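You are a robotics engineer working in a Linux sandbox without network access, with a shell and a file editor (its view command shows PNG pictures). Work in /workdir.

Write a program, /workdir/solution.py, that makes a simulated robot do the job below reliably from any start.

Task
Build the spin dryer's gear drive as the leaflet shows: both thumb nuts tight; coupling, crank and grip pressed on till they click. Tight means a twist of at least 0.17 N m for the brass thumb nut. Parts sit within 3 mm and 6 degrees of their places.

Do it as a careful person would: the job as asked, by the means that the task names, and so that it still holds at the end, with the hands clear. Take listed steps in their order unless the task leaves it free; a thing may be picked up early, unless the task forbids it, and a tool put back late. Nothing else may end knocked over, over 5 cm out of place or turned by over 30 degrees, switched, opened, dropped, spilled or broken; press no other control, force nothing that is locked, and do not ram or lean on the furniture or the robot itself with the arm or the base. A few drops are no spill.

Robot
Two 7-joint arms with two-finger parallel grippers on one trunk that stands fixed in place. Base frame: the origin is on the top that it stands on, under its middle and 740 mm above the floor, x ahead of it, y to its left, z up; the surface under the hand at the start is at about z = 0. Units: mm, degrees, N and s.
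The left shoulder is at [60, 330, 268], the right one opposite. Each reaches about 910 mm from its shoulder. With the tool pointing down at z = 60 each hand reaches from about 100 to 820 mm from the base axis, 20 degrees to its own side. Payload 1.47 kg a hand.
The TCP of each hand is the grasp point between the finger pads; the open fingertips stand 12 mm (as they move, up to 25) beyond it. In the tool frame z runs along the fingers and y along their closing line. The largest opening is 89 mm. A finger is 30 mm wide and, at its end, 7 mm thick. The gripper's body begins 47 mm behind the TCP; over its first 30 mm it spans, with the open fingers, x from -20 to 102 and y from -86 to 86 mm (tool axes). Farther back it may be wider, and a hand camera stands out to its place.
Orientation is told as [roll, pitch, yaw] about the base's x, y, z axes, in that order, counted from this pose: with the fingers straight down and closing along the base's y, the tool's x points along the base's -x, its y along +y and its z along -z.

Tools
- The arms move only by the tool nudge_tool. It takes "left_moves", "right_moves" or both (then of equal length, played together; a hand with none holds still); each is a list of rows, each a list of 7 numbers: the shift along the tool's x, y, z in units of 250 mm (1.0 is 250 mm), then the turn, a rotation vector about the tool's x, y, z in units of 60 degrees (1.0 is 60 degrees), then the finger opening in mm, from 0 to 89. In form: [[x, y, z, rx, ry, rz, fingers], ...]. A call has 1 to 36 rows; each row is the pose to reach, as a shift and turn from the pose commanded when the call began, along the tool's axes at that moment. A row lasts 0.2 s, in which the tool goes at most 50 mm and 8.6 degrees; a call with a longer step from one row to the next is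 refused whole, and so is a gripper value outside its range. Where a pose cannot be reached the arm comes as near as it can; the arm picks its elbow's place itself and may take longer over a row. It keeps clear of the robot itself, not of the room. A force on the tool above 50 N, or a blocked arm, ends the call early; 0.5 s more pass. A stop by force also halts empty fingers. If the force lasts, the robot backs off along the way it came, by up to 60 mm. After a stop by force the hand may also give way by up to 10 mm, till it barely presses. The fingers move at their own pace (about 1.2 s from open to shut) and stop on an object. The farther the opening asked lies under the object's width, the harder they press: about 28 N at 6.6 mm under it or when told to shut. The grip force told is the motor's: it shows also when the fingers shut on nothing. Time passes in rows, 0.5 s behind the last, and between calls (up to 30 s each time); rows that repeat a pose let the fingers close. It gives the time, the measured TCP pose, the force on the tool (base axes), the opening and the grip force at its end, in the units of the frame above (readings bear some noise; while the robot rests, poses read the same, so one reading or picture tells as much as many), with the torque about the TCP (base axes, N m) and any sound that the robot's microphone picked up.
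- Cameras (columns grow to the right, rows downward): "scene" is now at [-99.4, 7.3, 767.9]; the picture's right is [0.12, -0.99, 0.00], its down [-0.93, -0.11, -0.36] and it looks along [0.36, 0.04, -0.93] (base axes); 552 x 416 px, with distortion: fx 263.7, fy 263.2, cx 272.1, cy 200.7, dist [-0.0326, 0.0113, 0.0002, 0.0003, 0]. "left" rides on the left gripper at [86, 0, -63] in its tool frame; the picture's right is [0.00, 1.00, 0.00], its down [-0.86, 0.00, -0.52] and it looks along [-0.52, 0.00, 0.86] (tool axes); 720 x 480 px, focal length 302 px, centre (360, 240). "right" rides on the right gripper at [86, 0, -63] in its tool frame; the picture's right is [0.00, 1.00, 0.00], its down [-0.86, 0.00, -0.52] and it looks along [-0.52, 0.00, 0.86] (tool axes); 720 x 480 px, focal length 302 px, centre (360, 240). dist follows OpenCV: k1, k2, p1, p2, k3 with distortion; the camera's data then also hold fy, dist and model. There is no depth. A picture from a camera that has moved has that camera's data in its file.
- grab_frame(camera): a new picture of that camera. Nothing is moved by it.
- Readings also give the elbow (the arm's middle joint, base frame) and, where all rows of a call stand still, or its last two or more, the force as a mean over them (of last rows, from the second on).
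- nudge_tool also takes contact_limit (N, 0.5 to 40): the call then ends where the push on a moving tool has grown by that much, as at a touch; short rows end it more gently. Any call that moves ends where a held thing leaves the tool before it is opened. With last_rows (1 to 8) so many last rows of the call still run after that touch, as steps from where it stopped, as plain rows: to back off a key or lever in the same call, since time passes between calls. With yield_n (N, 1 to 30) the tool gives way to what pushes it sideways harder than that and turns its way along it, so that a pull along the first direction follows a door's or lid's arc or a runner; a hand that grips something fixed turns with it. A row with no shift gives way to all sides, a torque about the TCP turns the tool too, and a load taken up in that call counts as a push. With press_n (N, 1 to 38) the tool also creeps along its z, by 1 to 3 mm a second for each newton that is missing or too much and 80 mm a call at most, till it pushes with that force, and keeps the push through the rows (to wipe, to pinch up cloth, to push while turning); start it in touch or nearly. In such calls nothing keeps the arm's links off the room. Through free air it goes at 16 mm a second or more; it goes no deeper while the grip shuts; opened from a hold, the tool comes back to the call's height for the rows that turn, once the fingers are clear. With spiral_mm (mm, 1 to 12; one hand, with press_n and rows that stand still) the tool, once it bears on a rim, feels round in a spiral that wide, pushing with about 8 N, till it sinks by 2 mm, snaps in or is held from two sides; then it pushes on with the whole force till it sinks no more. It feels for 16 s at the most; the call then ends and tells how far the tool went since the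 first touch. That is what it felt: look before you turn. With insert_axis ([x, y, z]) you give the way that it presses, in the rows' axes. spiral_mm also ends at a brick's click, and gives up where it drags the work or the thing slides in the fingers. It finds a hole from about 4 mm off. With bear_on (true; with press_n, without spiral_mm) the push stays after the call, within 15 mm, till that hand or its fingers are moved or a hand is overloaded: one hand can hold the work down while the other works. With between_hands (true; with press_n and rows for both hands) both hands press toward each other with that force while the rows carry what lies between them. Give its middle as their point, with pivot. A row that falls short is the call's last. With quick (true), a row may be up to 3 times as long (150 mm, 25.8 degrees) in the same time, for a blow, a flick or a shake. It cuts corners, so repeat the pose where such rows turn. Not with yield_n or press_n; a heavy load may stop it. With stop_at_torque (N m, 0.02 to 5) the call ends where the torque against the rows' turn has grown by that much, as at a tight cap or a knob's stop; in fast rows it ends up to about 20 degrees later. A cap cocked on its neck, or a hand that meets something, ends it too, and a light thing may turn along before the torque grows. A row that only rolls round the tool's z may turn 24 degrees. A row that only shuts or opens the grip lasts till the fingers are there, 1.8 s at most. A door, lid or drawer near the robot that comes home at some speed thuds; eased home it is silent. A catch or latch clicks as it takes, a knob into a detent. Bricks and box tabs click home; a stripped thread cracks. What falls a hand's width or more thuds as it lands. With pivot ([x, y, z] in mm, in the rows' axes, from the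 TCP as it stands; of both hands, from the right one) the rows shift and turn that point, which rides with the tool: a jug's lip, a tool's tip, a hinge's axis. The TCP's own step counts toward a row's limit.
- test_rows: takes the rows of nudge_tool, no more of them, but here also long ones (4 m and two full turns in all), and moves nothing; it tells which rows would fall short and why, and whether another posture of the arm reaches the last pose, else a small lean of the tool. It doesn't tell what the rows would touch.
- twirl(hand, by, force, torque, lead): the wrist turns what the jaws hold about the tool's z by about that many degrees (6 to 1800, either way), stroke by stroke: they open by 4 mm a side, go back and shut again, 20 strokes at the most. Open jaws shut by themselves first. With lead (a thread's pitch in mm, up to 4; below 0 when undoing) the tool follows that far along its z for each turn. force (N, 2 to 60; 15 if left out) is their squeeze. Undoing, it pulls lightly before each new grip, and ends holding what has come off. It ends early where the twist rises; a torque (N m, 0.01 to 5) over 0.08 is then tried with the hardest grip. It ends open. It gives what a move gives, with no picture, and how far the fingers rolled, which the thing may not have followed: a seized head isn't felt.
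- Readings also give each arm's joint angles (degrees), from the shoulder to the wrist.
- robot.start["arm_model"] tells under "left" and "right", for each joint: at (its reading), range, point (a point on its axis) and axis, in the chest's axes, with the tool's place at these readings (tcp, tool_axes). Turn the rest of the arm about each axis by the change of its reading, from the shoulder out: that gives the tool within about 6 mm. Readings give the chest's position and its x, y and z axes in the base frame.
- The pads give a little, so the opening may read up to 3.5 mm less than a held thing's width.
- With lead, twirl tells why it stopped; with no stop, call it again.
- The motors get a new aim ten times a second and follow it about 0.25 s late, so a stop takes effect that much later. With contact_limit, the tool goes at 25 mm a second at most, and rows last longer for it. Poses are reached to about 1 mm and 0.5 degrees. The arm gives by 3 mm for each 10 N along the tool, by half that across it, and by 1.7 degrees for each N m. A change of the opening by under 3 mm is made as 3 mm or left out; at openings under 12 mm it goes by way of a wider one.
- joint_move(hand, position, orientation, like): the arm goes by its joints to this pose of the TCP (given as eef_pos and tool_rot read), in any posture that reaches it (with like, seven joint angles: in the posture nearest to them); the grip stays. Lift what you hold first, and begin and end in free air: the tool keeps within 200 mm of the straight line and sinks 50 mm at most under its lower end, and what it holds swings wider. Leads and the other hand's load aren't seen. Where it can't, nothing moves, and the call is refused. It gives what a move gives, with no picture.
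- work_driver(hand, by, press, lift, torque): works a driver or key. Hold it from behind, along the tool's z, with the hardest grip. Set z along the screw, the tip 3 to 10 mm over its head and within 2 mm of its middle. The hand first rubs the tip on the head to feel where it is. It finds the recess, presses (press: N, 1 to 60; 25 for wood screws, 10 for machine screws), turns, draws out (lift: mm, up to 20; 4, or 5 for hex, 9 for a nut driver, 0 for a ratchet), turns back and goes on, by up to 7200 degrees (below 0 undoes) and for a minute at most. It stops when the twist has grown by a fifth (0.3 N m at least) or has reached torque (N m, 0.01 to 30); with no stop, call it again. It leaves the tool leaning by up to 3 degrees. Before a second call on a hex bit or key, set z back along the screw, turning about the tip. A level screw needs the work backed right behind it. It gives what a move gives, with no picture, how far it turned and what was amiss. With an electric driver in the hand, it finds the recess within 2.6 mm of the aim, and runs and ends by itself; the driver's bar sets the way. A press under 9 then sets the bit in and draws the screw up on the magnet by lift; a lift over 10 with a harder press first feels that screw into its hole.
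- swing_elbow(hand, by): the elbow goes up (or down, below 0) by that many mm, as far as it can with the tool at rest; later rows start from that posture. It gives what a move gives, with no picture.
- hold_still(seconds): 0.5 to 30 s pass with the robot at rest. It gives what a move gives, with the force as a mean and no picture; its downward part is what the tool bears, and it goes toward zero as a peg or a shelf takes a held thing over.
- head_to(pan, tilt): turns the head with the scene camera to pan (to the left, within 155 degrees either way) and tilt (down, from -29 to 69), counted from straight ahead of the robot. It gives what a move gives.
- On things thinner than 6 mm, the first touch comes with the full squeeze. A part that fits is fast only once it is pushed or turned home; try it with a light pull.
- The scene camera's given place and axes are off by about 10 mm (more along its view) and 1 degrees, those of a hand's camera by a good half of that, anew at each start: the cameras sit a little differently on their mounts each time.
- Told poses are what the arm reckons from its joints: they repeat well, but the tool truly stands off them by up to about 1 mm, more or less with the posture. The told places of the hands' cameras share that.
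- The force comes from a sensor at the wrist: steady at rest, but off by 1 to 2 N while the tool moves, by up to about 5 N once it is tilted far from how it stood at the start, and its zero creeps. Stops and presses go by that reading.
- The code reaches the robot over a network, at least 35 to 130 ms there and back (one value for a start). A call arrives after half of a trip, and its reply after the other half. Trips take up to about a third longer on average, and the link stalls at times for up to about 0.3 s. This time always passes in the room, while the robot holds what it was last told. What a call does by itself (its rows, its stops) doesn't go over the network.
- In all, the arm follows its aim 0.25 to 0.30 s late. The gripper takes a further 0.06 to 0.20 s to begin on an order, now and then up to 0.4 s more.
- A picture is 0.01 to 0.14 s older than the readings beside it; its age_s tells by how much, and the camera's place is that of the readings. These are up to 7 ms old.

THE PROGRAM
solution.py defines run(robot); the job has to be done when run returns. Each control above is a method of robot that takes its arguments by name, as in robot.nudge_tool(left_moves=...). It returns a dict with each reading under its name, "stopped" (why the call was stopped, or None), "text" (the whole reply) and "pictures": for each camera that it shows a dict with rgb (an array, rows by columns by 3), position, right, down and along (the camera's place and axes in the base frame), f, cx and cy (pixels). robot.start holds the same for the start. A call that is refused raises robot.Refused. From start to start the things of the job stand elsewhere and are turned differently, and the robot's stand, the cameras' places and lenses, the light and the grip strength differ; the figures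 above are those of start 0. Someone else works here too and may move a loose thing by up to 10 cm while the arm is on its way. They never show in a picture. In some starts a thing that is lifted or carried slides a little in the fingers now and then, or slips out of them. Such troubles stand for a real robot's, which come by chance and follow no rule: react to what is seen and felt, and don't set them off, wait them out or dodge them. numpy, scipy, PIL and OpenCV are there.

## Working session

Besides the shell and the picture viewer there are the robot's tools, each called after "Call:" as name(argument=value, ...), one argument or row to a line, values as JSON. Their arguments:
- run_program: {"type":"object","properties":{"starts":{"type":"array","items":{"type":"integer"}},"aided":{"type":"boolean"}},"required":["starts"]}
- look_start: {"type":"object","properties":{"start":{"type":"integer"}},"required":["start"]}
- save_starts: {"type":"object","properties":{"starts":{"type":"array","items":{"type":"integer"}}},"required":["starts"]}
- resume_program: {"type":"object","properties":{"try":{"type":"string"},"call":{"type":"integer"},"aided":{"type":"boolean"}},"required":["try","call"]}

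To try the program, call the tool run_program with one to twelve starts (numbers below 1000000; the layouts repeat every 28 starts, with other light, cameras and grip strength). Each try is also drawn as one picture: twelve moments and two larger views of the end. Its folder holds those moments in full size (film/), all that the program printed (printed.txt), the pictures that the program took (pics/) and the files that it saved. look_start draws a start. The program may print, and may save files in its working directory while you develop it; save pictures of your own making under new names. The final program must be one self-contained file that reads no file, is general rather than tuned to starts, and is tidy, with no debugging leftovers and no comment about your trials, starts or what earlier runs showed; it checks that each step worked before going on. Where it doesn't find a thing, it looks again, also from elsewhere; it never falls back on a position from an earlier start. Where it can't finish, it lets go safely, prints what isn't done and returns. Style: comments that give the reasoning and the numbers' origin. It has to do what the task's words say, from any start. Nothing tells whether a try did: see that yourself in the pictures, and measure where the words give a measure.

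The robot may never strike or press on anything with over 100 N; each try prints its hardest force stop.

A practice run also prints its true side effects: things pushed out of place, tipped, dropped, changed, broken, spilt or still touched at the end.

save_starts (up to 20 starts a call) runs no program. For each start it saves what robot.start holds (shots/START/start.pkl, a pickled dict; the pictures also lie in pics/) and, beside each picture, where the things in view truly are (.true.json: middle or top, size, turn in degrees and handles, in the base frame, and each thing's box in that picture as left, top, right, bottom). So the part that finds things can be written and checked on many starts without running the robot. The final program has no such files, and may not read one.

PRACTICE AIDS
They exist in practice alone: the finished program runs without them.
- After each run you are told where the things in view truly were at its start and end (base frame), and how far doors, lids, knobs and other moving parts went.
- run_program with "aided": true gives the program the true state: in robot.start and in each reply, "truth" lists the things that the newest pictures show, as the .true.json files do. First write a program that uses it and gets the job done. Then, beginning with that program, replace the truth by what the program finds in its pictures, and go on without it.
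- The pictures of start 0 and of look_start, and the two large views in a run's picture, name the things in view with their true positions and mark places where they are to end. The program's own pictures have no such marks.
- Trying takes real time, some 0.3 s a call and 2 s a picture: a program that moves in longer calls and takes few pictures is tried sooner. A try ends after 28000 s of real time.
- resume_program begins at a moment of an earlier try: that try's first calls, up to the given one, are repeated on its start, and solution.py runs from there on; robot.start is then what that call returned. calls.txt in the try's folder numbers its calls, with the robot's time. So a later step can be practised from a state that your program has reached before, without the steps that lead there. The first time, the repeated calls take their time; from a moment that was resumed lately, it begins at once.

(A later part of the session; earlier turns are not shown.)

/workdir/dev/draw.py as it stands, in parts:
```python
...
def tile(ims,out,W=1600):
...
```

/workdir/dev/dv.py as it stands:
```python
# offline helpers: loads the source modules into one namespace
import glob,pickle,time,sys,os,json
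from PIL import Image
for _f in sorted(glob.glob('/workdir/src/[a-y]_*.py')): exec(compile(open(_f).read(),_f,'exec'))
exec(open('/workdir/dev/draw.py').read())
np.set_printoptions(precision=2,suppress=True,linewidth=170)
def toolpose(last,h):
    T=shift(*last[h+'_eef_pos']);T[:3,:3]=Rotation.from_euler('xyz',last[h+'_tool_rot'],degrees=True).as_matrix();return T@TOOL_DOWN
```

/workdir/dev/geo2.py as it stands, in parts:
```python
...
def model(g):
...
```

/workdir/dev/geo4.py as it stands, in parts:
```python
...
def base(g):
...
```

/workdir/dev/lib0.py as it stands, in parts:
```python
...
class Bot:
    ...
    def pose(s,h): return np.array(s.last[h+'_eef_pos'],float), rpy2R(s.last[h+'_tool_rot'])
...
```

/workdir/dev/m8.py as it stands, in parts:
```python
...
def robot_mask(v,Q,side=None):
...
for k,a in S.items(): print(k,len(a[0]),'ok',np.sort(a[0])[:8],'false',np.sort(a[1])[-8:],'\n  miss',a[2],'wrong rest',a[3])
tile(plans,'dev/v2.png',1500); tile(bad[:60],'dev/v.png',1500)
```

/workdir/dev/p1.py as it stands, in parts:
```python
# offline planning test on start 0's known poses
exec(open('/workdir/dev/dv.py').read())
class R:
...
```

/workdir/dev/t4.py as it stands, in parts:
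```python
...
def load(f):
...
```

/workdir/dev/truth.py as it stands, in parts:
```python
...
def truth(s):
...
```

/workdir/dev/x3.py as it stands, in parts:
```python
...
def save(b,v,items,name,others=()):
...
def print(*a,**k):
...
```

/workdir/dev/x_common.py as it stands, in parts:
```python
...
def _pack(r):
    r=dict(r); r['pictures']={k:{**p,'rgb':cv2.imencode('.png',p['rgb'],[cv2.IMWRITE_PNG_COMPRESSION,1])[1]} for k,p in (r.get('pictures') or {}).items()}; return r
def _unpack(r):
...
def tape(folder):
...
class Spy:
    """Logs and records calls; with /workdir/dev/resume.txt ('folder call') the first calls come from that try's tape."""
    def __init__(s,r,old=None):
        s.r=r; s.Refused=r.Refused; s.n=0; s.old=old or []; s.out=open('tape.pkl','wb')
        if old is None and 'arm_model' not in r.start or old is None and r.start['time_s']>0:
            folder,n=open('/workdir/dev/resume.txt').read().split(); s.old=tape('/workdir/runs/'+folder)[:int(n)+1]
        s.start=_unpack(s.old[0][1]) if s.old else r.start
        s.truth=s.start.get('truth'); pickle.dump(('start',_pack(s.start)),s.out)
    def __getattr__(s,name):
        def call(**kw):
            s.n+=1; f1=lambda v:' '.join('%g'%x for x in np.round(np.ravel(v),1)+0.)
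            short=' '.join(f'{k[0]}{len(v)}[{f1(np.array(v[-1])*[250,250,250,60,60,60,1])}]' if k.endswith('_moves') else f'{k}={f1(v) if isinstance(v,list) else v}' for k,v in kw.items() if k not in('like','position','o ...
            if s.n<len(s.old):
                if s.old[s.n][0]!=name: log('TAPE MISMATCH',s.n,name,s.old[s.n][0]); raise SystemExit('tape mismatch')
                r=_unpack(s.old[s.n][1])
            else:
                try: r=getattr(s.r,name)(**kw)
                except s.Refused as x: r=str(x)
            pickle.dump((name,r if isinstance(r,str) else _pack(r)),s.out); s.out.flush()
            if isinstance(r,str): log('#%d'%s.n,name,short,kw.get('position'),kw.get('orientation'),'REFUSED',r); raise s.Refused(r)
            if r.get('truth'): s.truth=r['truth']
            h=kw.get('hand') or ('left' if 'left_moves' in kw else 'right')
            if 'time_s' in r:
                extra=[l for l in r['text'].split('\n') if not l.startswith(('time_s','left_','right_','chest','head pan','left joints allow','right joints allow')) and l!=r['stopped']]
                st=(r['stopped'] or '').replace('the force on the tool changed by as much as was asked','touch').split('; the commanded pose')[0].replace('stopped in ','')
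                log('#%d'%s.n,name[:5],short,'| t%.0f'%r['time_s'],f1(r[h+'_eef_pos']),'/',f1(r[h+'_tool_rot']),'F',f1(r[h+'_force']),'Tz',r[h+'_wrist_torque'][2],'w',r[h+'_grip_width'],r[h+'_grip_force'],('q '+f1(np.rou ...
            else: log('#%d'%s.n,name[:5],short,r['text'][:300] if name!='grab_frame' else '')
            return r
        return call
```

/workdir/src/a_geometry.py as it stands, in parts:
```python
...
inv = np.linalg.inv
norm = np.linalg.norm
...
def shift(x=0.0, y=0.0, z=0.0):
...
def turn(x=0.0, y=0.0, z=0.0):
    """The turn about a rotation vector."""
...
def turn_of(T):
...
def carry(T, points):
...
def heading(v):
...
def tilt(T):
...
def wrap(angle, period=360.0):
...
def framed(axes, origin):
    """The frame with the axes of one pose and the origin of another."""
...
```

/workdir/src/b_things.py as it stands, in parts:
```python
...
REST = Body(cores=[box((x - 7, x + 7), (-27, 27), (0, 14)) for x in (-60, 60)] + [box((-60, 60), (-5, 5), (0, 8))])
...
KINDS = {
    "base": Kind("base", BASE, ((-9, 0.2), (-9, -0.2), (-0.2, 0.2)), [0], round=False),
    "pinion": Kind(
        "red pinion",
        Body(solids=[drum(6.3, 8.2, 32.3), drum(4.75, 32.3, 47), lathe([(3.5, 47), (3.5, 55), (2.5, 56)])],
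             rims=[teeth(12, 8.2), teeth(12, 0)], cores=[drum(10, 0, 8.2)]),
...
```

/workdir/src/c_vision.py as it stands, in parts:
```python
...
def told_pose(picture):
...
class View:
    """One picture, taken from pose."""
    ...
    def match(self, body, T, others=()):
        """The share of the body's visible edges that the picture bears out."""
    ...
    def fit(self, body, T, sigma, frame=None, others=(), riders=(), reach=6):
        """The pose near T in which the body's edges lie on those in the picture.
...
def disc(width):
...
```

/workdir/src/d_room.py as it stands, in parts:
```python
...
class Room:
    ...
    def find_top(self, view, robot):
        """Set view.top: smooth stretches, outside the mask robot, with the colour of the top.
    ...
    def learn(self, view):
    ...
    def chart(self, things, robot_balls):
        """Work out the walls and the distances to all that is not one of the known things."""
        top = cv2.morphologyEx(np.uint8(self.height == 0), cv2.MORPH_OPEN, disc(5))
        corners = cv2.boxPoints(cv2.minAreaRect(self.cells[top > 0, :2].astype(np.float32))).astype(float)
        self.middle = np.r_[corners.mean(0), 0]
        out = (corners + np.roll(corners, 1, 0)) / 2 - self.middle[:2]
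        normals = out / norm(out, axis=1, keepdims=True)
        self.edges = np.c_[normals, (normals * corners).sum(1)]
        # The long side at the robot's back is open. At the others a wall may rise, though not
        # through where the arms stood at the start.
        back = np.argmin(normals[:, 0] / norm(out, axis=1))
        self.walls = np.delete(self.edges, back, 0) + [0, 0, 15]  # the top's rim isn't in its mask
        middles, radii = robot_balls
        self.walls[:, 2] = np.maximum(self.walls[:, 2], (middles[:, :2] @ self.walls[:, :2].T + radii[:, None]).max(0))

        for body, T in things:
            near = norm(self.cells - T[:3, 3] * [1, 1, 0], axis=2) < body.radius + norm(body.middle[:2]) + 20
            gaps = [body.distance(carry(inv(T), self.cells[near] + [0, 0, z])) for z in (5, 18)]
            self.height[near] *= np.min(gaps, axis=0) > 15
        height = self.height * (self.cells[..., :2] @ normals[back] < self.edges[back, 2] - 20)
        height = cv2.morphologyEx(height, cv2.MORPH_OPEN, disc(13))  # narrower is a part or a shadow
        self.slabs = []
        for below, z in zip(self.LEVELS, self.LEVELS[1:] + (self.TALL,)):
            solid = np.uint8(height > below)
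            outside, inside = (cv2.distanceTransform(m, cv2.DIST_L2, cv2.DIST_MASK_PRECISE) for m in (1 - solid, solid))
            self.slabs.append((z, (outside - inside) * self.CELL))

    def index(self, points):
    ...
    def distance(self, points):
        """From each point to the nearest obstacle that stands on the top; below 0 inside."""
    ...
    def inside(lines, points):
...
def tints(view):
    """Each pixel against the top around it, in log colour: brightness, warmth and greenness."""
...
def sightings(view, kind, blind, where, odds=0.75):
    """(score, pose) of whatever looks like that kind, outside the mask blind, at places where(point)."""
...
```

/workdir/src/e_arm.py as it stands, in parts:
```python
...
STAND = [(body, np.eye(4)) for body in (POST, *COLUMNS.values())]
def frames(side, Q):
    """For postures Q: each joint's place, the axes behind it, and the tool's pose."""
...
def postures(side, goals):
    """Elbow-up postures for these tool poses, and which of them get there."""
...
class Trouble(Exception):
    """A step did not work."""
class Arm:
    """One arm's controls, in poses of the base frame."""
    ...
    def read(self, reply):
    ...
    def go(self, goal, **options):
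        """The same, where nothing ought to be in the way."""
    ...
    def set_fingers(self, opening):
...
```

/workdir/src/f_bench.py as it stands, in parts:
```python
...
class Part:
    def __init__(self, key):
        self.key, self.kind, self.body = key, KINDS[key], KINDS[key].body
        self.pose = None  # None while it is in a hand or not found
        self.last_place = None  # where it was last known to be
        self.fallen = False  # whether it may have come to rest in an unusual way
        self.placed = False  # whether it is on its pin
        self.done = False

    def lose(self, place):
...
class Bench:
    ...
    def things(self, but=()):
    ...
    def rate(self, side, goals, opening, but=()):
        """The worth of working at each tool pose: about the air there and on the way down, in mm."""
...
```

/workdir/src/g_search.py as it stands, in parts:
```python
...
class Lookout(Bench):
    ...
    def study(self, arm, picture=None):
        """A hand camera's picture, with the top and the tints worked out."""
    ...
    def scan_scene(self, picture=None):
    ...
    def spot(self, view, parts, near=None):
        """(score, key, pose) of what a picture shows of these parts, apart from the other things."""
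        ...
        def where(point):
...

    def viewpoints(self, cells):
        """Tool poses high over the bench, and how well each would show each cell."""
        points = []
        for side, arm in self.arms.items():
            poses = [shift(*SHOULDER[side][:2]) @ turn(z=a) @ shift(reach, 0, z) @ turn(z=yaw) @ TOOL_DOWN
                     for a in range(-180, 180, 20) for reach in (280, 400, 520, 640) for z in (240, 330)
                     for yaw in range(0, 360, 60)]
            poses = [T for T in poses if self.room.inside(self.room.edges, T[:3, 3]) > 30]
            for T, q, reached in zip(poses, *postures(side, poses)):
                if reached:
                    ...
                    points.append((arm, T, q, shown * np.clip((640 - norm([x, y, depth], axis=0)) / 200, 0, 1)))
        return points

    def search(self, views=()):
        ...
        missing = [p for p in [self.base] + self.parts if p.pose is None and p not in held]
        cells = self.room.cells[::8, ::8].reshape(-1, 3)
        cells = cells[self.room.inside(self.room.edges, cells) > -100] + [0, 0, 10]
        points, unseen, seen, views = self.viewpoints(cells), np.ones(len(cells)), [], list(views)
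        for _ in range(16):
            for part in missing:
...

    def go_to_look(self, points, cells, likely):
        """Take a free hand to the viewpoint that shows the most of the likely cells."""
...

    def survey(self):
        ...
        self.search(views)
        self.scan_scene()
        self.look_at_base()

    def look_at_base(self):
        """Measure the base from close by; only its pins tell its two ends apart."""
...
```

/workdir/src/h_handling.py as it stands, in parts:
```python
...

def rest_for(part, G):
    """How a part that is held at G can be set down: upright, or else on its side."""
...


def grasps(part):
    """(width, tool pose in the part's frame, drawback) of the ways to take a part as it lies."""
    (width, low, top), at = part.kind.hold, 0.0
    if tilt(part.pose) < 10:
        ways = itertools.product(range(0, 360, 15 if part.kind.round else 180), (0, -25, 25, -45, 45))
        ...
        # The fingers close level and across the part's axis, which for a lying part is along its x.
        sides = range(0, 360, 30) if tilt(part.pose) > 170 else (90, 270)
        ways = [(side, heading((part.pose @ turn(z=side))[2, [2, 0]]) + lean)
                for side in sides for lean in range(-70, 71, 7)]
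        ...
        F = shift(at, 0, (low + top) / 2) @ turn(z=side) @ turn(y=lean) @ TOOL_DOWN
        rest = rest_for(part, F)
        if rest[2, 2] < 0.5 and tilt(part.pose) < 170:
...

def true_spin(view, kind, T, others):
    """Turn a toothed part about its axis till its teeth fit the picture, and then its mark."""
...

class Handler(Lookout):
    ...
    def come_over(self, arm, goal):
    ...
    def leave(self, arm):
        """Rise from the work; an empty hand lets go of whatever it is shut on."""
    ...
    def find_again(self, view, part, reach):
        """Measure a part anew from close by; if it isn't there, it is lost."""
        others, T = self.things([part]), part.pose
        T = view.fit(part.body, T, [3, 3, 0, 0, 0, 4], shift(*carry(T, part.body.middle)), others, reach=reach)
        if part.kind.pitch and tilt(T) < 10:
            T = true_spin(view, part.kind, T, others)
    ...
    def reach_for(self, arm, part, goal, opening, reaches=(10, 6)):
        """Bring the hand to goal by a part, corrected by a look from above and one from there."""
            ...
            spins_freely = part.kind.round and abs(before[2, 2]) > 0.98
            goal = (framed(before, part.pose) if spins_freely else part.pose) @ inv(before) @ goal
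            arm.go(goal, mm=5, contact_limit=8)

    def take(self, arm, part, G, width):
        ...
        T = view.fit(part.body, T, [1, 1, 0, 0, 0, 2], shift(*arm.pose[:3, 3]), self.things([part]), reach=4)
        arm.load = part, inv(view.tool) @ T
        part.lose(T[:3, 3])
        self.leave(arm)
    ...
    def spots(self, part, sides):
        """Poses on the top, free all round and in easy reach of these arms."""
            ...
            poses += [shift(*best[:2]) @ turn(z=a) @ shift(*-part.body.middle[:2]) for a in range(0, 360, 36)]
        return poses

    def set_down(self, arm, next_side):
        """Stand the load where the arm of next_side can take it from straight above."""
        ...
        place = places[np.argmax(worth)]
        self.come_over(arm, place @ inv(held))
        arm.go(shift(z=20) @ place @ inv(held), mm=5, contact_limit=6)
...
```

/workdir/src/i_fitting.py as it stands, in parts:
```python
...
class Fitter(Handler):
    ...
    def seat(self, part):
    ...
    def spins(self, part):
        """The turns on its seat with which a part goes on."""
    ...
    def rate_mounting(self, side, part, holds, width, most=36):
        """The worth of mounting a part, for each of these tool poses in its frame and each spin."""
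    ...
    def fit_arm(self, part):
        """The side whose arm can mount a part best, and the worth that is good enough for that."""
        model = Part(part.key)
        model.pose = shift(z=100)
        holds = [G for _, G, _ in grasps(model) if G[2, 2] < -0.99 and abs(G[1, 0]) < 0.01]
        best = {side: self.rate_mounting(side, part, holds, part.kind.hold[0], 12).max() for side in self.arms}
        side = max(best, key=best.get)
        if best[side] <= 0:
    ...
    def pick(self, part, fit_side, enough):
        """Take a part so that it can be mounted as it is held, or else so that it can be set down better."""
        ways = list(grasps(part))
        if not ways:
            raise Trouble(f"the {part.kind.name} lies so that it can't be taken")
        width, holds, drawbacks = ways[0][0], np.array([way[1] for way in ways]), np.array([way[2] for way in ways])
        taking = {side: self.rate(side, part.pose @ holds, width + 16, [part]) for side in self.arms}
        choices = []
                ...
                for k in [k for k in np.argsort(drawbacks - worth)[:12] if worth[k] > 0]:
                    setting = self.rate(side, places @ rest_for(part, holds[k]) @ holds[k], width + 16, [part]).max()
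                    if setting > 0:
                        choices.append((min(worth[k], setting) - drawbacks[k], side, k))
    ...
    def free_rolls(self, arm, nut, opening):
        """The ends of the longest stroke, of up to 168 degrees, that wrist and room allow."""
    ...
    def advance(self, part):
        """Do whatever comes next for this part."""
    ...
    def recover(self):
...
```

```bash
cd /workdir && cat > dev/replay.py <<'EOF'
# offline: rebuild the room from a try's pictures (first n calls) 
exec(open('/workdir/dev/dv.py').read())
os.chdir('/tmp'); exec(open('/workdir/dev/x_common.py').read()); os.chdir('/workdir')
def rebuild(folder,n=10**9):
    tp=tape('/workdir/runs/'+folder)[:n]
    class R:
        class Refused(Exception): pass
        start=_unpack(tp[0][1])
    b=Fitter(R); b.scan_scene(R.start['pictures']['scene'])
    for s,a in b.arms.items(): b.room.learn(b.study(a,R.start['pictures'][s]))
    for name,r in tp[1:]:
        r=_unpack(r)
        if isinstance(r,str): continue
        if name=='grab_frame':
            (c,p),=r['pictures'].items()
            if c=='scene': b.scan_scene(p)
            else: b.room.learn(b.study(b.arms[c],p))
        else:
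            for a in b.arms.values(): a.read(r)
    b.chart(); return b
def roommap(b,out='dev/v.png'):
    H=np.max([z*(plan<0) for z,plan in b.room.slabs],axis=0)
    im=cv2.applyColorMap(np.uint8(H*0.9),cv2.COLORMAP_JET)[...,::-1].copy(); im[b.room.inside(b.room.walls,b.room.cells)<0]//=2
    for body,T in b.things()+STAND:
        P=carry(T,body.points); P=P[P[:,2]<330]; im[b.room.index(P)]=255
    Image.fromarray(cv2.resize(im[::-1,::-1],None,fx=2,fy=2,interpolation=0)).save(out)
EOF
cat > dev/p2.py <<'EOF'
exec(open('/workdir/dev/replay.py').read())
b=rebuild('017_start0')
b.base.pose=shift(208.3,191.8)@turn(z=-91)
P=[(353,390),(301,188),(138,193),(235,381),None,(102,18),(140,134),(328,47),None,None]
for p,x in zip(b.parts,P):
    if x: p.pose=shift(*x)
b.parts[4].pose=shift(215,-46,14)@turn(z=-96); b.parts[8].pose=shift(23.5,151)@turn(z=-100)@KINDS['crank'].rests[0]; b.parts[9].pose=shift(275,-213)@turn(z=12.8)@KINDS['grip'].rests[0]
b.chart(); roommap(b)
EOF
python dev/p2.py
```

```text
(no output)
```

View /workdir/dev/v.png

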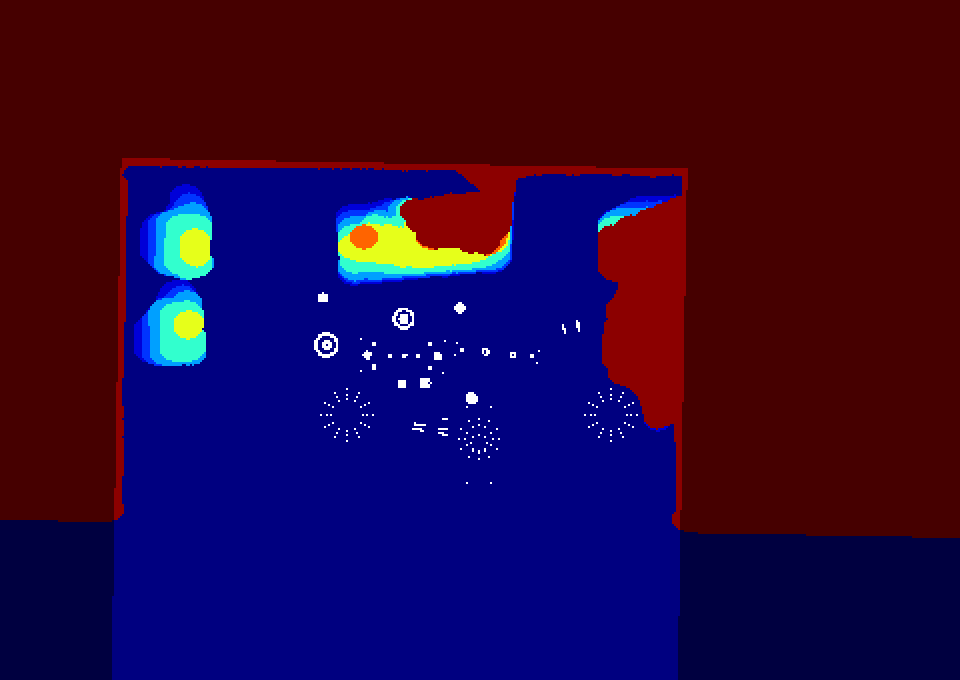

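```bash
cd /workdir && cat >> dev/p2.py <<'EOF'
H=b.room.height; im=cv2.applyColorMap(np.uint8(H*0.9),cv2.COLORMAP_JET)[...,::-1]
a=cv2.resize(im[180:260,180:420][::-1,::-1],None,fx=4,fy=4,interpolation=0)
ims=[a]+[cv2.resize(np.array(Image.open(f))[...,:3],(480,320)) for f in sorted(glob.glob('/workdir/runs/017_start0/pics/*t.png'))[-4:]]
tile(ims,'dev/v.png',1000)
EOF
python dev/p2.py; ls runs/017_start0/pics | grep png
```

```text
000_left.png
000_right.png
000_scene.png
005_right.png
010_right.png
013_left.png
016_right.png
018_left.png
021_right.png
025_left.png
027_right.png
028_scene.png
036_right.png
```

View /workdir/dev/v.png

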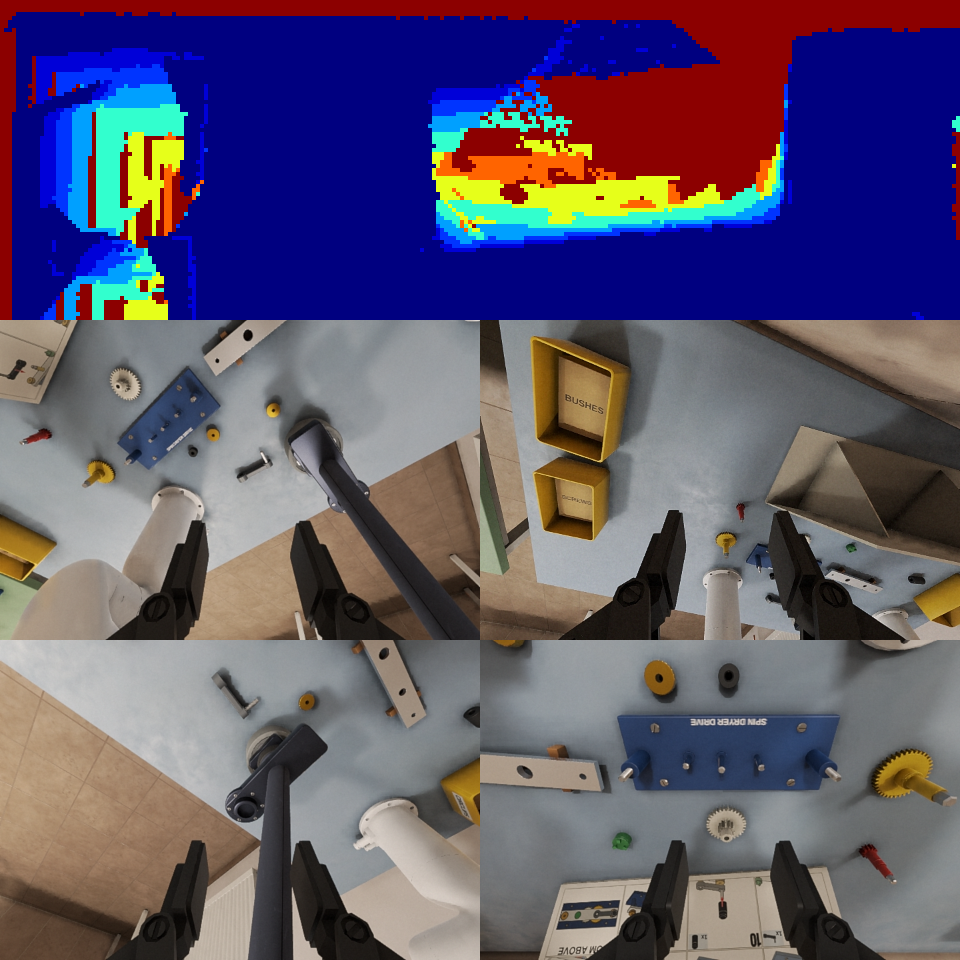

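```bash
cd /workdir && cat > dev/ed.py <<'EOF'
def sub(f,a,b,n=1):
    f='/workdir/'+f; s=open(f).read(); assert s.count(a)>=1,(f,a); open(f,'w').write(s.replace(a,b,n))
def between(f,a,b,new):
    f='/workdir/'+f; s=open(f).read(); i=s.index(a); j=s.index(b,i) if b else len(s); open(f,'w').write(s[:i]+new+s[j:])
EOF
python - <<'EOF'
exec(open('/workdir/dev/ed.py').read())
sub('src/d_room.py',"height = cv2.morphologyEx(height, cv2.MORPH_OPEN, disc(13))  # narrower is a part or a shadow",
"height *= cv2.morphologyEx(np.uint8(height > 0), cv2.MORPH_OPEN, disc(13))  # narrower is a part or a shadow")
f='src/g_search.py'
sub(f,'''    def viewpoints(self, cells):
        """Tool poses high over the bench, and how well each would show each cell."""
        points = []
''','''    def viewpoints(self):
        """Cells on the top, and tool poses high over them with how well each would show each cell."""
        cells = self.room.cells[::8, ::8].reshape(-1, 3)
        cells, points = cells[self.room.inside(self.room.edges, cells) > -100] + [0, 0, 10], []
''')
sub(f,"        return points\n","        return cells, points\n")
sub(f,'''        cells = self.room.cells[::8, ::8].reshape(-1, 3)
        cells = cells[self.room.inside(self.room.edges, cells) > -100] + [0, 0, 10]
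        points, unseen, seen, views = self.viewpoints(cells), np.ones(len(cells)), [], list(views)
''','''        cells, points = self.viewpoints()
        unseen, seen = np.ones(len(cells)), []
''')
sub(f,'''    def go_to_look(self''','''    def scout(self):
        """Look at what is still unseen within a hand's length of the parts, for it may be free."""
        cells, points = self.viewpoints()
        near = np.min([norm(cells - T[:3, 3], axis=1) for _, T in self.things()], axis=0) < 250
        unseen = 1.0 * near * (self.room.inside(self.room.edges, cells) > 0)
        for _ in range(3):
            likely = unseen * (self.room.distance(cells + [0, 0, 220]) < 0)
            if likely.sum() < 8:
                return
            arm, shown = self.go_to_look(points, cells, likely)
            unseen *= 1 - 0.9 * shown
            self.room.learn(self.study(arm))
            self.chart()

    def go_to_look(self''')
sub(f,'''        self.scan_scene()
        self.look_at_base()''','''        self.scan_scene()
        self.scout()
        self.look_at_base()''')
f='src/h_handling.py'
between(f,'def rest_for','def grasps','''def rest_for(kind, lay, G):
    """How a part that lay so, and is held at G, can be set down: upright, or else on its side."""
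    back = -G[:3, 2]
    if back[2] > 0.3:  # the hand would lean by less than 72 degrees
        return np.eye(4)
    if tilt(lay) < 170:
        return shift(*-lay[:2, 3]) @ lay
    return shift(z=kind.hold[0] / 2) @ turn(y=-90) @ turn(z=-heading(back))


''')
sub(f,'''def grasps(part):
    """(width, tool pose in the part's frame, drawback) of the ways to take a part as it lies."""
    (width, low, top), at = part.kind.hold, 0.0
    if tilt(part.pose) < 10:''','''def grasps(part, lay):
    """For a part that lies so: its width, the tool poses in its frame that take it, and their drawbacks."""
    (width, low, top), at, holds, drawbacks = part.kind.hold, 0.0, [], []
    if tilt(lay) < 10:''')
sub(f,'''        sides = range(0, 360, 30) if tilt(part.pose) > 170 else (90, 270)
        ways = [(side, heading((part.pose @ turn(z=side))[2, [2, 0]]) + lean)''','''        sides = range(0, 360, 30) if tilt(lay) > 170 else (90, 270)
        ways = [(side, heading((lay @ turn(z=side))[2, [2, 0]]) + lean)''')
between(f,'        rest = rest_for(part, F)','def true_spin','''        rest = rest_for(part.kind, lay, F)
        # Slide the fingers in their plane till the pads cover the most of the hold's length.
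        free = np.all([carry(T @ F, corners)[..., 2].min(1) >= least for T, least in ((lay, 5.5), (rest, 5.5))], axis=0)
        if rest[2, 2] > 0.5 or part.kind.pitch or at:  # keep off the gear or the crank's arm
            free &= carry(F, corners)[..., 2].min(1) > low + 3.99
        x, _, z = np.moveaxis(carry(inv(F), axis) - slides[:, None], -1, 0)
        cover = ((abs(x) < 12) & (z < tip - 2) & (z > tip - 45)).mean(1) * free
        k = np.argmax(cover - 0.005 * abs(slides[:, 0]))
        # Beside the white gear, the spacer has to be held by the pads' edge.
        for aside in (0, -7, 7) if part.key == "spacer" and lean == 0 else (0,):
            if cover[k] > 0.2:
                holds.append(F @ shift(*slides[k]) @ shift(aside))
                drawbacks.append(6 * (1 - cover[k]) + min(abs(wrap(lean)), 60) / 30 + 15 * (abs(rest[2, 2] - lay[2, 2]) < 0.1 and tilt(lay) > 10))
    return width, np.reshape(holds, (-1, 4, 4)), np.array(drawbacks)


''')
sub(f,'''        arm.load = part, inv(view.tool) @ T
        part.lose(T[:3, 3])''','''        arm.load, part.lay = (part, inv(view.tool) @ T), T
        part.lose(T[:3, 3])''')
between(f,'    def set_down','        self.come_over(arm, place','''    def set_down(self, arm, fit_side):
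        """Set the load down where it can be taken better: if it is upright, by the arm of fit_side."""
        part, held = arm.load
        rest = rest_for(part.kind, part.lay, inv(held))
        places = self.spots(part, {arm.side, fit_side}) @ rest
        width, holds, drawbacks = grasps(part, rest)
        if tilt(rest) < 10:
            holds = holds[holds[:, 2, 2] < -0.99]
            holds = holds[::max(1, len(holds) // 4)]
        else:
            holds = holds[drawbacks < 15]
        onward = self.rate(fit_side, [T @ G for T in places for G in holds], width + 16).reshape(len(places), -1).max(1)
        worth = self.rate(arm.side, places @ inv(held), arm.opening + 16)
        if worth.max() <= 0:
            raise Trouble(f"there is no place for the {part.kind.name}")
        place = places[np.argmax(np.where(worth > 0, np.minimum(worth, onward.clip(0)) + worth / 10, -1))]
''')
sub(f,"        return poses\n","        return np.array(poses)\n")
sub('src/f_bench.py','''        self.fallen = False''','''        self.lay = None  # its pose when it was last taken
        self.fallen = False''')
f='src/i_fitting.py'
sub(f,'''        model = Part(part.key)
        model.pose = shift(z=100)
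        holds = [G for _, G, _ in grasps(model) if G[2, 2] < -0.99 and abs(G[1, 0]) < 0.01]
        best = {side: self.rate_mounting(side, part, holds, part.kind.hold[0], 12).max() for side in self.arms}
''','''        width, holds, _ = grasps(part, shift(z=100))
        holds = [G for G in holds if G[2, 2] < -0.99 and abs(G[1, 0]) < 0.01]
        best = {side: self.rate_mounting(side, part, holds, width, 12).max() for side in self.arms}
''')
sub(f,'''        ways = list(grasps(part))
        if not ways:
            raise Trouble(f"the {part.kind.name} lies so that it can't be taken")
        width, holds, drawbacks = ways[0][0], np.array([way[1] for way in ways]), np.array([way[2] for way in ways])
''','''        width, holds, drawbacks = grasps(part, part.pose)
        if not len(holds):
            raise Trouble(f"the {part.kind.name} lies so that it can't be taken")
''')
sub(f,'''                    setting = self.rate(side, places @ rest_for(part, holds[k]) @ holds[k], width + 16, [part]).max()
''','''                    goals = places @ rest_for(part.kind, part.pose, holds[k]) @ holds[k]
                    setting = self.rate(side, goals, width + 16, [part]).max()
''')
EOF
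cat > dev/p2.py <<'EOF'
exec(open('/workdir/dev/replay.py').read())
b=rebuild('017_start0')
b.base.pose=shift(208.3,191.8)@turn(z=-91); b.chart()
for i,T in ((8,shift(23.5,151)@turn(z=-100)@KINDS['crank'].rests[0]),(8,shift(300,0)@turn(z=70)@KINDS['crank'].rests[0]),(9,shift(275,-213)@turn(z=12.8)@KINDS['grip'].rests[0])):
    p=b.parts[i]; p.pose=T; b.chart(); w,H,D=grasps(p,T); pl=b.spots(p,{'right'})
    for G,d in zip(H,D):
        W=T@G; r=[b.rate(s,[W],w+16,[p])[0] for s in b.arms]
        if max(r)>0 and W[2,0]>-.01: print(p.key,G[:3,3],'lean %.0f world %.0f cam %.2f d %.1f'%(180-tilt(G),180-tilt(W),W[2,0],d),np.round(r),np.round([b.rate(s,pl@rest_for(p.kind,T,G)@G,w+16,[p]).max() for s in b.arms]))
    print()
EOF
python dev/p2.py
```

```text
crank [ 61.   -18.57  43.59] lean 34 world 56 cam 0.83 d 4.9 [2. 2.] [26. 26.]
crank [ 61.   -17.27  43.47] lean 27 world 63 cam 0.89 d 4.2 [3. 4.] [26. 26.]

crank [ 61.   -22.79  30.  ] lean 90 world 3 cam 0.00 d 18.2 [12. 22.] [24. 16.]
crank [ 61.   -21.52  32.68] lean 83 world 8 cam 0.12 d 18.1 [ 7. 22.] [26. 13.]
crank [ 61.   -20.42  35.24] lean 76 world 14 cam 0.24 d 18.9 [ 4. 23.] [25. 22.]
crank [ 61.   -21.25  37.44] lean 69 world 21 cam 0.36 d 5.8 [ 4. 25.] [-74. -74.]
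crank [ 61.   -21.39  38.64] lean 62 world 28 cam 0.47 d 6.2 [ 6. 26.] [-48. -48.]
crank [ 61.   -21.54  40.08] lean 55 world 35 cam 0.57 d 6.2 [ 6. 19.] [-20. -20.]
crank [ 61.   -22.79  30.  ] lean 90 world 3 cam 0.00 d 18.2 [12. 22.] [24. 14.]
crank [ 61.   -22.97  33.26] lean 97 world 8 cam 0.12 d 19.7 [ 9. 24.] [22. 19.]
crank [ 61.   -23.56  35.62] lean 104 world 14 cam 0.24 d 21.1 [ 8. 26.] [23. 25.]

grip [ 0.   19.38 19.2 ] lean 111 world 21 cam 0.36 d 17.0 [3. 9.] [26. 24.]
grip [ 0.   19.53 18.65] lean 118 world 28 cam 0.47 d 17.9 [ 3. 16.] [26. 22.]
grip [ 0.   19.24 17.13] lean 125 world 35 cam 0.57 d 18.4 [ 3. 14.] [20. 23.]
grip [ 0.   18.87 15.58] lean 132 world 42 cam 0.67 d 18.8 [3. 8.] [23. 22.]
grip [ 0.   17.97 12.97] lean 139 world 49 cam 0.75 d 18.9 [3. 4.] [26. 26.]
```

```bash
cd /workdir && cat > dev/p3.py <<'EOF'
# base poses + bench edges for all layouts from the start pictures
exec(open('/workdir/dev/dv.py').read())
out={}
for s in range(28):
    class R:
        class Refused(Exception): pass
    R.start=pickle.load(open(f'/workdir/shots/{s}/start.pkl','rb'))
    b=Fitter(R); b.scan_scene(R.start['pictures']['scene']); seen=[]
    for k,a in b.arms.items():
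        v=b.study(a,R.start['pictures'][k]); b.room.learn(v); b.chart(); seen+=b.spot(v,[b.base])
    if not seen:
        p=R.start['pictures']['scene']; v=View(p,told_pose(p)); v.blind=b.robot_mask(v); b.room.find_top(v,v.blind); v.tints=tints(v)
        seen=[(a,'base',T) for a,T in sightings(v,'base',v.blind*False,lambda p:True)]
    T=max(seen,key=lambda o:o[0])[2] if seen else None
    if T is not None and T[1,0]>0: T=T@turn(z=180)
    out[s]=(T,b.room.edges,b.room.walls,b.room.middle); print(s,None if T is None else (T[:2,3].round(),round(heading(T[:,0]))),end='; ')
pickle.dump(out,open('dev/bases.pkl','wb'))
EOF
python dev/p3.py; python -c "
import json;t=json.load(open('/workdir/shots/0/pics/000_scene.true.json'))['things']
for x in t:
  if 'bin' in x['name'] or 'leaf' in x['name'] or 'crank' in x['name']: print({k:v for k,v in x.items() if k!='box'})"
```

```text
0 (array([217., 199.]), -91); 1 (array([ 374., -290.]), -86); 2 (array([ 254., -171.]), -98); 3 (array([238.,  47.]), -84); 4 (array([321., 255.]), -96); 5 (array([ 319., -300.]), -90); 6 (array([306., -55.]), -76); 7 (array([ 308., -305.]), -86); 8 (array([ 329., -268.]), -79); 9 (array([ 296., -260.]), -84); 10 (array([235., -32.]), -99); 11 (array([ 319., -270.]), -85); 12 (array([ 299., -270.]), -98); 13 (array([ 299., -224.]), -91); 14 (array([ 281., -260.]), -89); 15 (array([ 225., -165.]), -95); 16 (array([192., -44.]), -50); 17 (array([ 295., -308.]), -94); 18 (array([ 242., -189.]), -101); 19 (array([207.,  38.]), -57); 20 (array([212.,  -2.]), -98); 21 (array([ 338., -302.]), -87); 22 (array([256., -13.]), -51); 23 (array([267.,  86.]), -104); 24 (array([208., -52.]), -101); 25 (array([226.,  73.]), -93); 26 (array([ 363., -248.]), -83); 27 (array([ 298., -354.]), -97); {'name': 'yellow crank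 gear', 'centre': [235.0, 384.0, 31.0], 'size': [57.0, 57.0, 62.0], 'yaw': 52.0, 'tilt': 0, 'foot_top_z': [0.0, 62.0]}
{'name': 'grey crank', 'centre': [37.0, 119.0, 11.0], 'size': [82.0, 25.0, 38.0], 'yaw': 80.0, 'tilt': 90, 'foot_top_z': [-4.0, 26.0]}
{'name': 'black crank grip', 'centre': [281.0, -231.0, 11.0], 'size': [22.0, 22.0, 38.0], 'yaw': -77.0, 'tilt': 90, 'foot_top_z': [0.0, 22.0]}
{'name': 'gear drive leaflet', 'centre': [499.0, 139.0, 133.0], 'size': [420.0, 193.0, 265.0], 'yaw': -85.0, 'tilt': 0, 'foot_top_z': [0.0, 265.0]}
{'name': 'yellow spares bin', 'centre': [489.0, 737.0, 35.0], 'size': [110.0, 160.0, 70.0], 'yaw': -93.0, 'tilt': 0, 'foot_top_z': [0.0, 70.0]}
{'name': 'yellow spares bin', 'centre': [269.0, 751.0, 35.0], 'size': [110.0, 160.0, 70.0], 'yaw': -88.0, 'tilt': 0, 'foot_top_z': [0.0, 70.0]}
```

```bash
cd /workdir && python - <<'EOF'
exec(open('/workdir/dev/ed.py').read())
f='src/h_handling.py'
sub(f,'''        others, T = self.things([part]), part.pose
        T = view.fit(part.body, T, [3, 3, 0, 0, 0, 4], shift(*carry(T, part.body.middle)), others, reach=reach)
''','''        others, middle = self.things([part]), shift(*carry(part.pose, part.body.middle))
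        # From afar, the two ends of a lying drum are easily mixed up.
        ends = (0, 180) if part.kind.round and abs(tilt(part.pose) - 90) < 1 else (0,)
        T = max((view.fit(part.body, middle @ turn(z=a) @ inv(middle) @ part.pose, [3, 3, 0, 0, 0, 4], middle, others,
                          reach=reach) for a in ends), key=lambda U: view.match(part.body, U, others))
''')
sub(f,'''            goal = (framed(before, part.pose) if spins_freely else part.pose) @ inv(before) @ goal
''','''            change = (framed(before, part.pose) if spins_freely else part.pose) @ inv(before)
            if norm(turn_of(change)) > 12:
                raise Trouble(f"the {part.kind.name} is turned otherwise than it seemed")
            goal = change @ goal
''')
EOF
cat > dev/p4.py <<'EOF'
# kinematic dry run of the planner on all layouts
exec(open('/workdir/dev/dv.py').read()); exec(open('/workdir/dev/truth.py').read().split("if __name__")[0])
NAMES={'red pinion':'pinion','white double gear':'white','black spacer':'spacer','yellow crank gear':'yellow','silver bridge plate':'bridge','brass thumb nut':'nut','green coupling':'coupling','grey crank':'crank','black crank grip':'grip'}
B=pickle.load(open('/workdir/dev/bases.pkl','rb')); OUT=[]
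def jm(s,q): s.joints=np.array(q); s.pose=frames(s.side,q)[2][0]; s.stopped=None; s.moves=getattr(s,'moves',0)+1
def play(s,poses,openings=None,**o):
    q,ok=postures(s.side,poses[-1]); q=q[0]; q[6]=s.joints[6]+wrap(q[6]-s.joints[6]); s.joints=q; s.pose=frames(s.side,q)[2][0]; s.stopped=None
    if openings: s.asked=s.opening=openings[-1]
Arm.joint_move=jm; Arm.play=play; Arm.look=lambda s,p=None:None
class Mock(Fitter):
    def find_again(s,*a): pass
    def regard_load(s,*a): pass
    def take(s,arm,part,G,w):
        OUT.append('%s%.0f'%(arm.side[0],s.rate(arm.side,[part.pose@G],w+16,[part])[0])+('' if G[2,2]<-.99 else '/%.0f'%(180-tilt(G))))
        s.reach_for(arm,part,part.pose@G,w+16); arm.opening=w; arm.asked=0; arm.load=part,inv(G); part.lay=part.pose; part.lose(part.pose[:3,3]); s.leave(arm)
    def mount(s,arm,spin):
        part,h=arm.load; T=s.seat(part)@turn(z=spin); OUT.append('M%.0f'%s.rate(arm.side,[T@inv(h)],arm.opening+8)[0])
        s.come_over(arm,T@inv(h)); arm.go(T@inv(h)); arm.load=None; part.pose=T; part.placed=True; arm.set_fingers(arm.opening+8)
        if part.key=='nut': OUT.append('s%d'%np.ptp(s.free_rolls(arm,part,34)))
        s.leave(arm); part.done=True
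    def search(s,*a): raise SystemError
for st in map(int,sys.argv[1:]):
    class R:
        class Refused(Exception): pass
    R.start=pickle.load(open(f'/workdir/shots/{st}/start.pkl','rb')); b=Mock(R); b.base.pose,edges,_,_=B[st]; c=b.room.cells
    b.room.height[Room.inside(edges,c)>0]=0; nuts=[5,6]
    for t in truth(st):
        k=NAMES.get(t['name']); F=shift(*t['centre'][:2])@turn(z=t['yaw']); L=carry(inv(F),c)
        if 'leaflet' in t['name']: b.room.height=np.maximum(b.room.height,np.where((abs(L[...,0])<220)&(L[...,1]>-105),np.clip((L[...,1]+110)*3.5,0,280),0))
        elif 'bin' in t['name']: b.room.height[(abs(L[...,0])<70)&(abs(L[...,1])<100)]=170
        elif k:
            p=b.parts[nuts.pop()] if k=='nut' else b.part(k); K=KINDS[k]
            T=turn(z=t['yaw']+{'crank':180,'grip':90}.get(k,0))@K.rests[st%2 if k=='crank' else 0]; m=carry(T,K.body.middle)
            p.pose=shift(*(np.array(t['centre'][:2])-m[:2]))@T
            if k=='bridge': b.rest=[(REST,shift(z=-14)@p.pose)]
    b.room.height=b.room.height.astype(np.float32); b.chart(); OUT.clear(); t0=time.time()
    for a in b.arms.values(): a.opening=50
    for p in b.parts:
        OUT.append('|'+p.key[:2])
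        if p.pose is None: p.pose=b.seat(p)@turn(z=b.spins(p)[0]); p.placed=True; continue
        for k in range(9):
            try: b.advance(p)
            except Trouble as e:
                if OUT[-1]!='[%s]'%e: OUT.append('[%s]'%e)
                b.recover()
            if p.done: break
        else:
            OUT.append('FAIL'); p.pose=b.seat(p)@turn(z=b.spins(p)[0]); p.placed=True
            for a in b.arms.values(): a.load=None
    print(st,' '.join(OUT),'%.0fs'%(time.time()-t0),flush=True)
EOF
(python dev/p4.py $(seq 0 2 27) > /tmp/a.txt 2>&1 & python dev/p4.py $(seq 1 2 27) > /tmp/b.txt 2>&1; wait); sort -n /tmp/a.txt /tmp/b.txt | cut -c1-330
```

```text
Still running in the background as job /tmp/bash_jobs.1000/3246d372c2df (pid 3886).
```

```bash
sort -n /tmp/a.txt /tmp/b.txt | cut -c1-330; top -bn1 | head -12 | tail -6
```

```text
0 |pi l9 M11 |wh r26 M26 |sp r23 M15 |ye r26/45 r22 M26 |br r14 M26 |nu r16/25 r17 M16 s168 |nu r19 M15 s168 |co r19 M26 |cr r2/34 r20 M26 |gr r19/55 r15 M25 31s
1 |pi r16 M16 |wh r20 M18 |sp l26 M13 |ye l26 [the right arm can't make room] l26 [the right arm can't make room] l26 [the right arm can't make room] l26 [the right arm can't make room] l26 [the right arm can't make room] l26 [the right arm can't make room] l26 [the right arm can't make room] l26 [the right arm can't make room] 
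2 |pi |wh l26 M26 |sp l20 M13 |ye r19 [the left arm can't make room] r19 [the left arm can't make room] r19 [the left arm can't make room] r19 [the left arm can't make room] r19 [the left arm can't make room] r19 [the left arm can't make room] r19 [the left arm can't make room] r19 [the left arm can't make room] r19 [the left ar
3 |pi l26/25 r19 M18 |wh r26/45 r19 M20 |sp r14 M10 |ye r13 M24 |br l26 M20 |nu l26 M10 s168 |nu r22 M13 s168 |co l11/25 [the right arm can't make room] r9/45 r15 M23 |cr l21/104 [the right arm can't make room] l21/104 [the right arm can't make room] r15/83 r20/69 l12/25 r15 FAIL |gr l24/104 [the right arm can't make room] r21/1
4 |pi l16 M16 |wh l26/45 r18 M26 |sp l12 M8 |ye l18 M17 |br r24 M26 |nu l16 M11 s168 |nu r20 M16 s168 |co r26 M26 |cr l23/55 [the right arm can't make room] l12 M18 |gr l24/76 [the right arm can't make room] l1/104 l26/111 l26/111 l26/111 FAIL 56s
5 |pi r16 M15 |wh r16 M15 |sp l11 M9 |ye r16 M17 |br r16 M16 |nu r12 M12 s168 |nu r17 M10 s168 |co r23/25 r16 M16 |cr r26/55 l21 M19 |gr r26/104 r15/69 l18 M24 35s
6 |pi l26 M23 |wh l18/25 [the right arm can't make room] l18/45 [the right arm can't make room] l14/25 l18 M22 |sp r18 [the left arm can't make room] r18 [the left arm can't make room] r14 [the left arm can't make room] r14 [the left arm can't make room] r26/25 [the left arm can't make room] r26/25 [the left arm can't make room]
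7 |pi r16 M14 |wh l17 M11 |sp l23 M15 |ye l26 M22 |br r15 M14 |nu r26/25 l26 M16 s168 |nu r14 M10 s168 |co r19 M15 |cr r24/55 l26 M20 |gr l11/41 l26 M26 39s
8 |pi r16 M16 |wh l24 M21 |sp l22 M15 |ye r17 M19 |br r17 M18 |nu l26 [the right arm can't make room] l26 [the right arm can't make room] l26 [the right arm can't make room] l26 [the right arm can't make room] l26 [the right arm can't make room] l26 [the right arm can't make room] l25 [the right arm can't make room] l21 [the rig
9 |pi r19/25 l22 M17 |wh l19 M26 |sp l15 M15 |ye l22 M26 |br r15 [the right arm finds no free way] r15 [the right arm finds no free way] r26/25 [the right arm finds no free way] r17/45 [the right arm finds no free way] r10/45 [the right arm finds no free way] [no hand can get at the silver bridge plate] FAIL |nu r12 [the right a
10 |pi r26 M16 |wh r26 M18 |sp l14 [the left arm finds no free way] l14 [the left arm finds no free way] l23 [the left arm finds no free way] l19 [the left arm finds no free way] l16 [the left arm finds no free way] l15/25 [the left arm finds no free way] l16/45 [the left arm finds no free way] l11 [the left arm finds no free wa
11 |pi r14 M16 |wh l24 M21 [the right arm can't make room] M19 [the right arm can't make room] M18 [the right arm can't make room] M14 [the right arm can't make room] M8 [the right arm can't make room] M7 [the right arm can't make room] r24 FAIL |sp l22 M15 |ye l21 M26 |br r14 [the right arm finds no free way] r14 [the right arm
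12 |pi l24 M14 |wh l24 M24 |sp l26 M15 |ye l18 M26 |br r15 M14 |nu |nu r14 M7 s168 |co r12 M13 |cr r22/55 l18 M26 |gr l26/104 l26/55 l24 M26 25s
13 |pi l17 M26 |wh l17 M26 |sp l19 M15 |ye l26 [the right arm can't make room] l26 [the right arm can't make room] l26 [the right arm can't make room] l26 [the right arm can't make room] l26 [the right arm can't make room] l26 [the right arm can't make room] l26 [the right arm can't make room] l26 [the right arm can't make room]
14 |pi l26 M20 |wh l16 M26 |sp r26/25 l17 [the right arm can't make room] l17 [the right arm can't make room] l17 [the right arm can't make room] l17 [the right arm can't make room] l16 [the right arm can't make room] l17 [the right arm can't make room] l26/25 FAIL |ye l24 M26 |br r17 M12 |nu r14 M11 s168 |nu r22/25 r16 M7 s168 
15 |pi l18/45 [the right arm can't make room] l18 M26 |wh l17 M26 |sp l12 M12 |ye l17 M26 |br r11 M12 |nu l10 M15 s168 |nu l24 M16 s168 |co l19 M26 |cr l26/62 r26 M17 |gr l26/104 [the right arm can't make room] l26/76 r17/69 [the left arm can't make room] r26 M26 59s
16 |pi r25/25 [the left arm can't make room] r16/25 [the left arm can't make room] r12/25 [the left arm can't make room] r10/25 [the right arm finds no free way] l18 [the left arm finds no free way] l18 [the left arm finds no free way] l18 [the left arm finds no free way] FAIL |wh r23 [the right arm finds no free way] r23 M18 |s
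17 |pi r15 M11 |wh l23 M12 [the right arm can't make room] M12 [the right arm can't make room] M10 [the right arm can't make room] M9 [the right arm can't make room] FAIL |sp l17 M15 |ye l25 M23 |br r14 M12 |nu r11 M10 s168 |nu r12 M8 s168 |co l9/45 r17 M13 |cr r26/55 l26 M20 |gr r22/55 l26 M26 76s
18 |pi l22 M26 |wh l26 M26 |sp l26 M14 |ye l19 M26 |br r14 M11 |nu l26 M16 s168 |nu l20 M16 s168 |co r18/25 l14 M26 |cr l4/83 l23/41 l19 M26 |gr l6/97 r26/111 [the left arm can't make room] r23/55 [the left arm can't make room] r24 FAIL 45s
19 |pi l21 M17 |wh r21 M19 |sp l19 M8 |ye l10/45 [the left arm finds no free way] l13 M21 |br l26 M20 |nu r22 M15 s168 |nu r18 M13 s168 |co l26 M23 |cr [no hand can get at the grey crank] FAIL |gr r1/69 r20 M26 42s
20 |pi r19 M16 |wh r24 M18 |sp r17 M10 |ye r18/25 r26 M22 |br l24 [the left arm finds no free way] l11 M20 |nu r18 M15 s168 |nu l1/25 [the left arm finds no free way] l1/45 [the left arm finds no free way] [no hand can get at the brass thumb nut] FAIL |co r19 M23 |cr [no hand can get at the grey crank] FAIL |gr l8/20 [the left a
21 |pi l26/25 [the right arm can't make room] l21/25 [the right arm can't make room] l21/45 r17 M16 |wh r17 M18 |sp l19/45 l24 M14 [the right arm can't make room] l21 M8 |ye l25/25 l20 M19 |br r16 M18 |nu r17 M13 s168 |nu r12 M12 s168 |co r12 M19 |cr r12/41 r18 M20 |gr r26/55 l24 M26 57s
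23 |pi r23 M19 |wh l16 [the left arm finds no free way] l16 M18 |sp r26 M13 |ye l15 [the left arm finds no free way] l15 M21 |br l26 M20 |nu r12 M16 s168 |nu r21 M13 s168 |co r16 M24 |cr l17/69 [the left arm finds no free way] r11/48 r15 M26 |gr l26/76 [the left arm finds no free way] l21/90 [the right arm can't make room] r11/9
25 |pi r22 M18 |wh r20 M21 |sp r13 M12 |ye l17 M19 |br l26 M20 |nu r26 [the right arm finds no free way] r26 [the right arm finds no free way] r26 [the right arm finds no free way] r26 M16 s168 |nu r19 M13 s168 |co l26 M22 |cr l4/97 r17/55 [the right arm finds no free way] l26/90 r19/62 [the right arm finds no free way] l23/90 l
27 |pi l26/25 r22 M12 |wh r26/25 r23 M12 |sp r14 M7 |ye r17 M13 |br r18 M13 |nu l26 M15 s168 |nu r12 M9 s168 |co r13 M14 |cr r25/55 r13 M15 |gr r26/55 l22 M23 38s
  PID USER      PR  NI    VIRT    RES    SHR S  %CPU  %MEM     TIME+ COMMAND
 3891 agent     20   0  648092 187944  51040 R 114.1   4.6  16:10.02 python3.13
    1 root      10 -10   65844  13504   9956 S   0.0   0.3   0:26.16 process_a+
    2 root      20   0       0      0      0 S   0.0   0.0   0:00.00 kthreadd
    3 root      20   0       0      0      0 S   0.0   0.0   0:00.00 pool_work+
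    4 root       0 -20       0      0      0 I   0.0   0.0   0:00.00 kworker/R+
```

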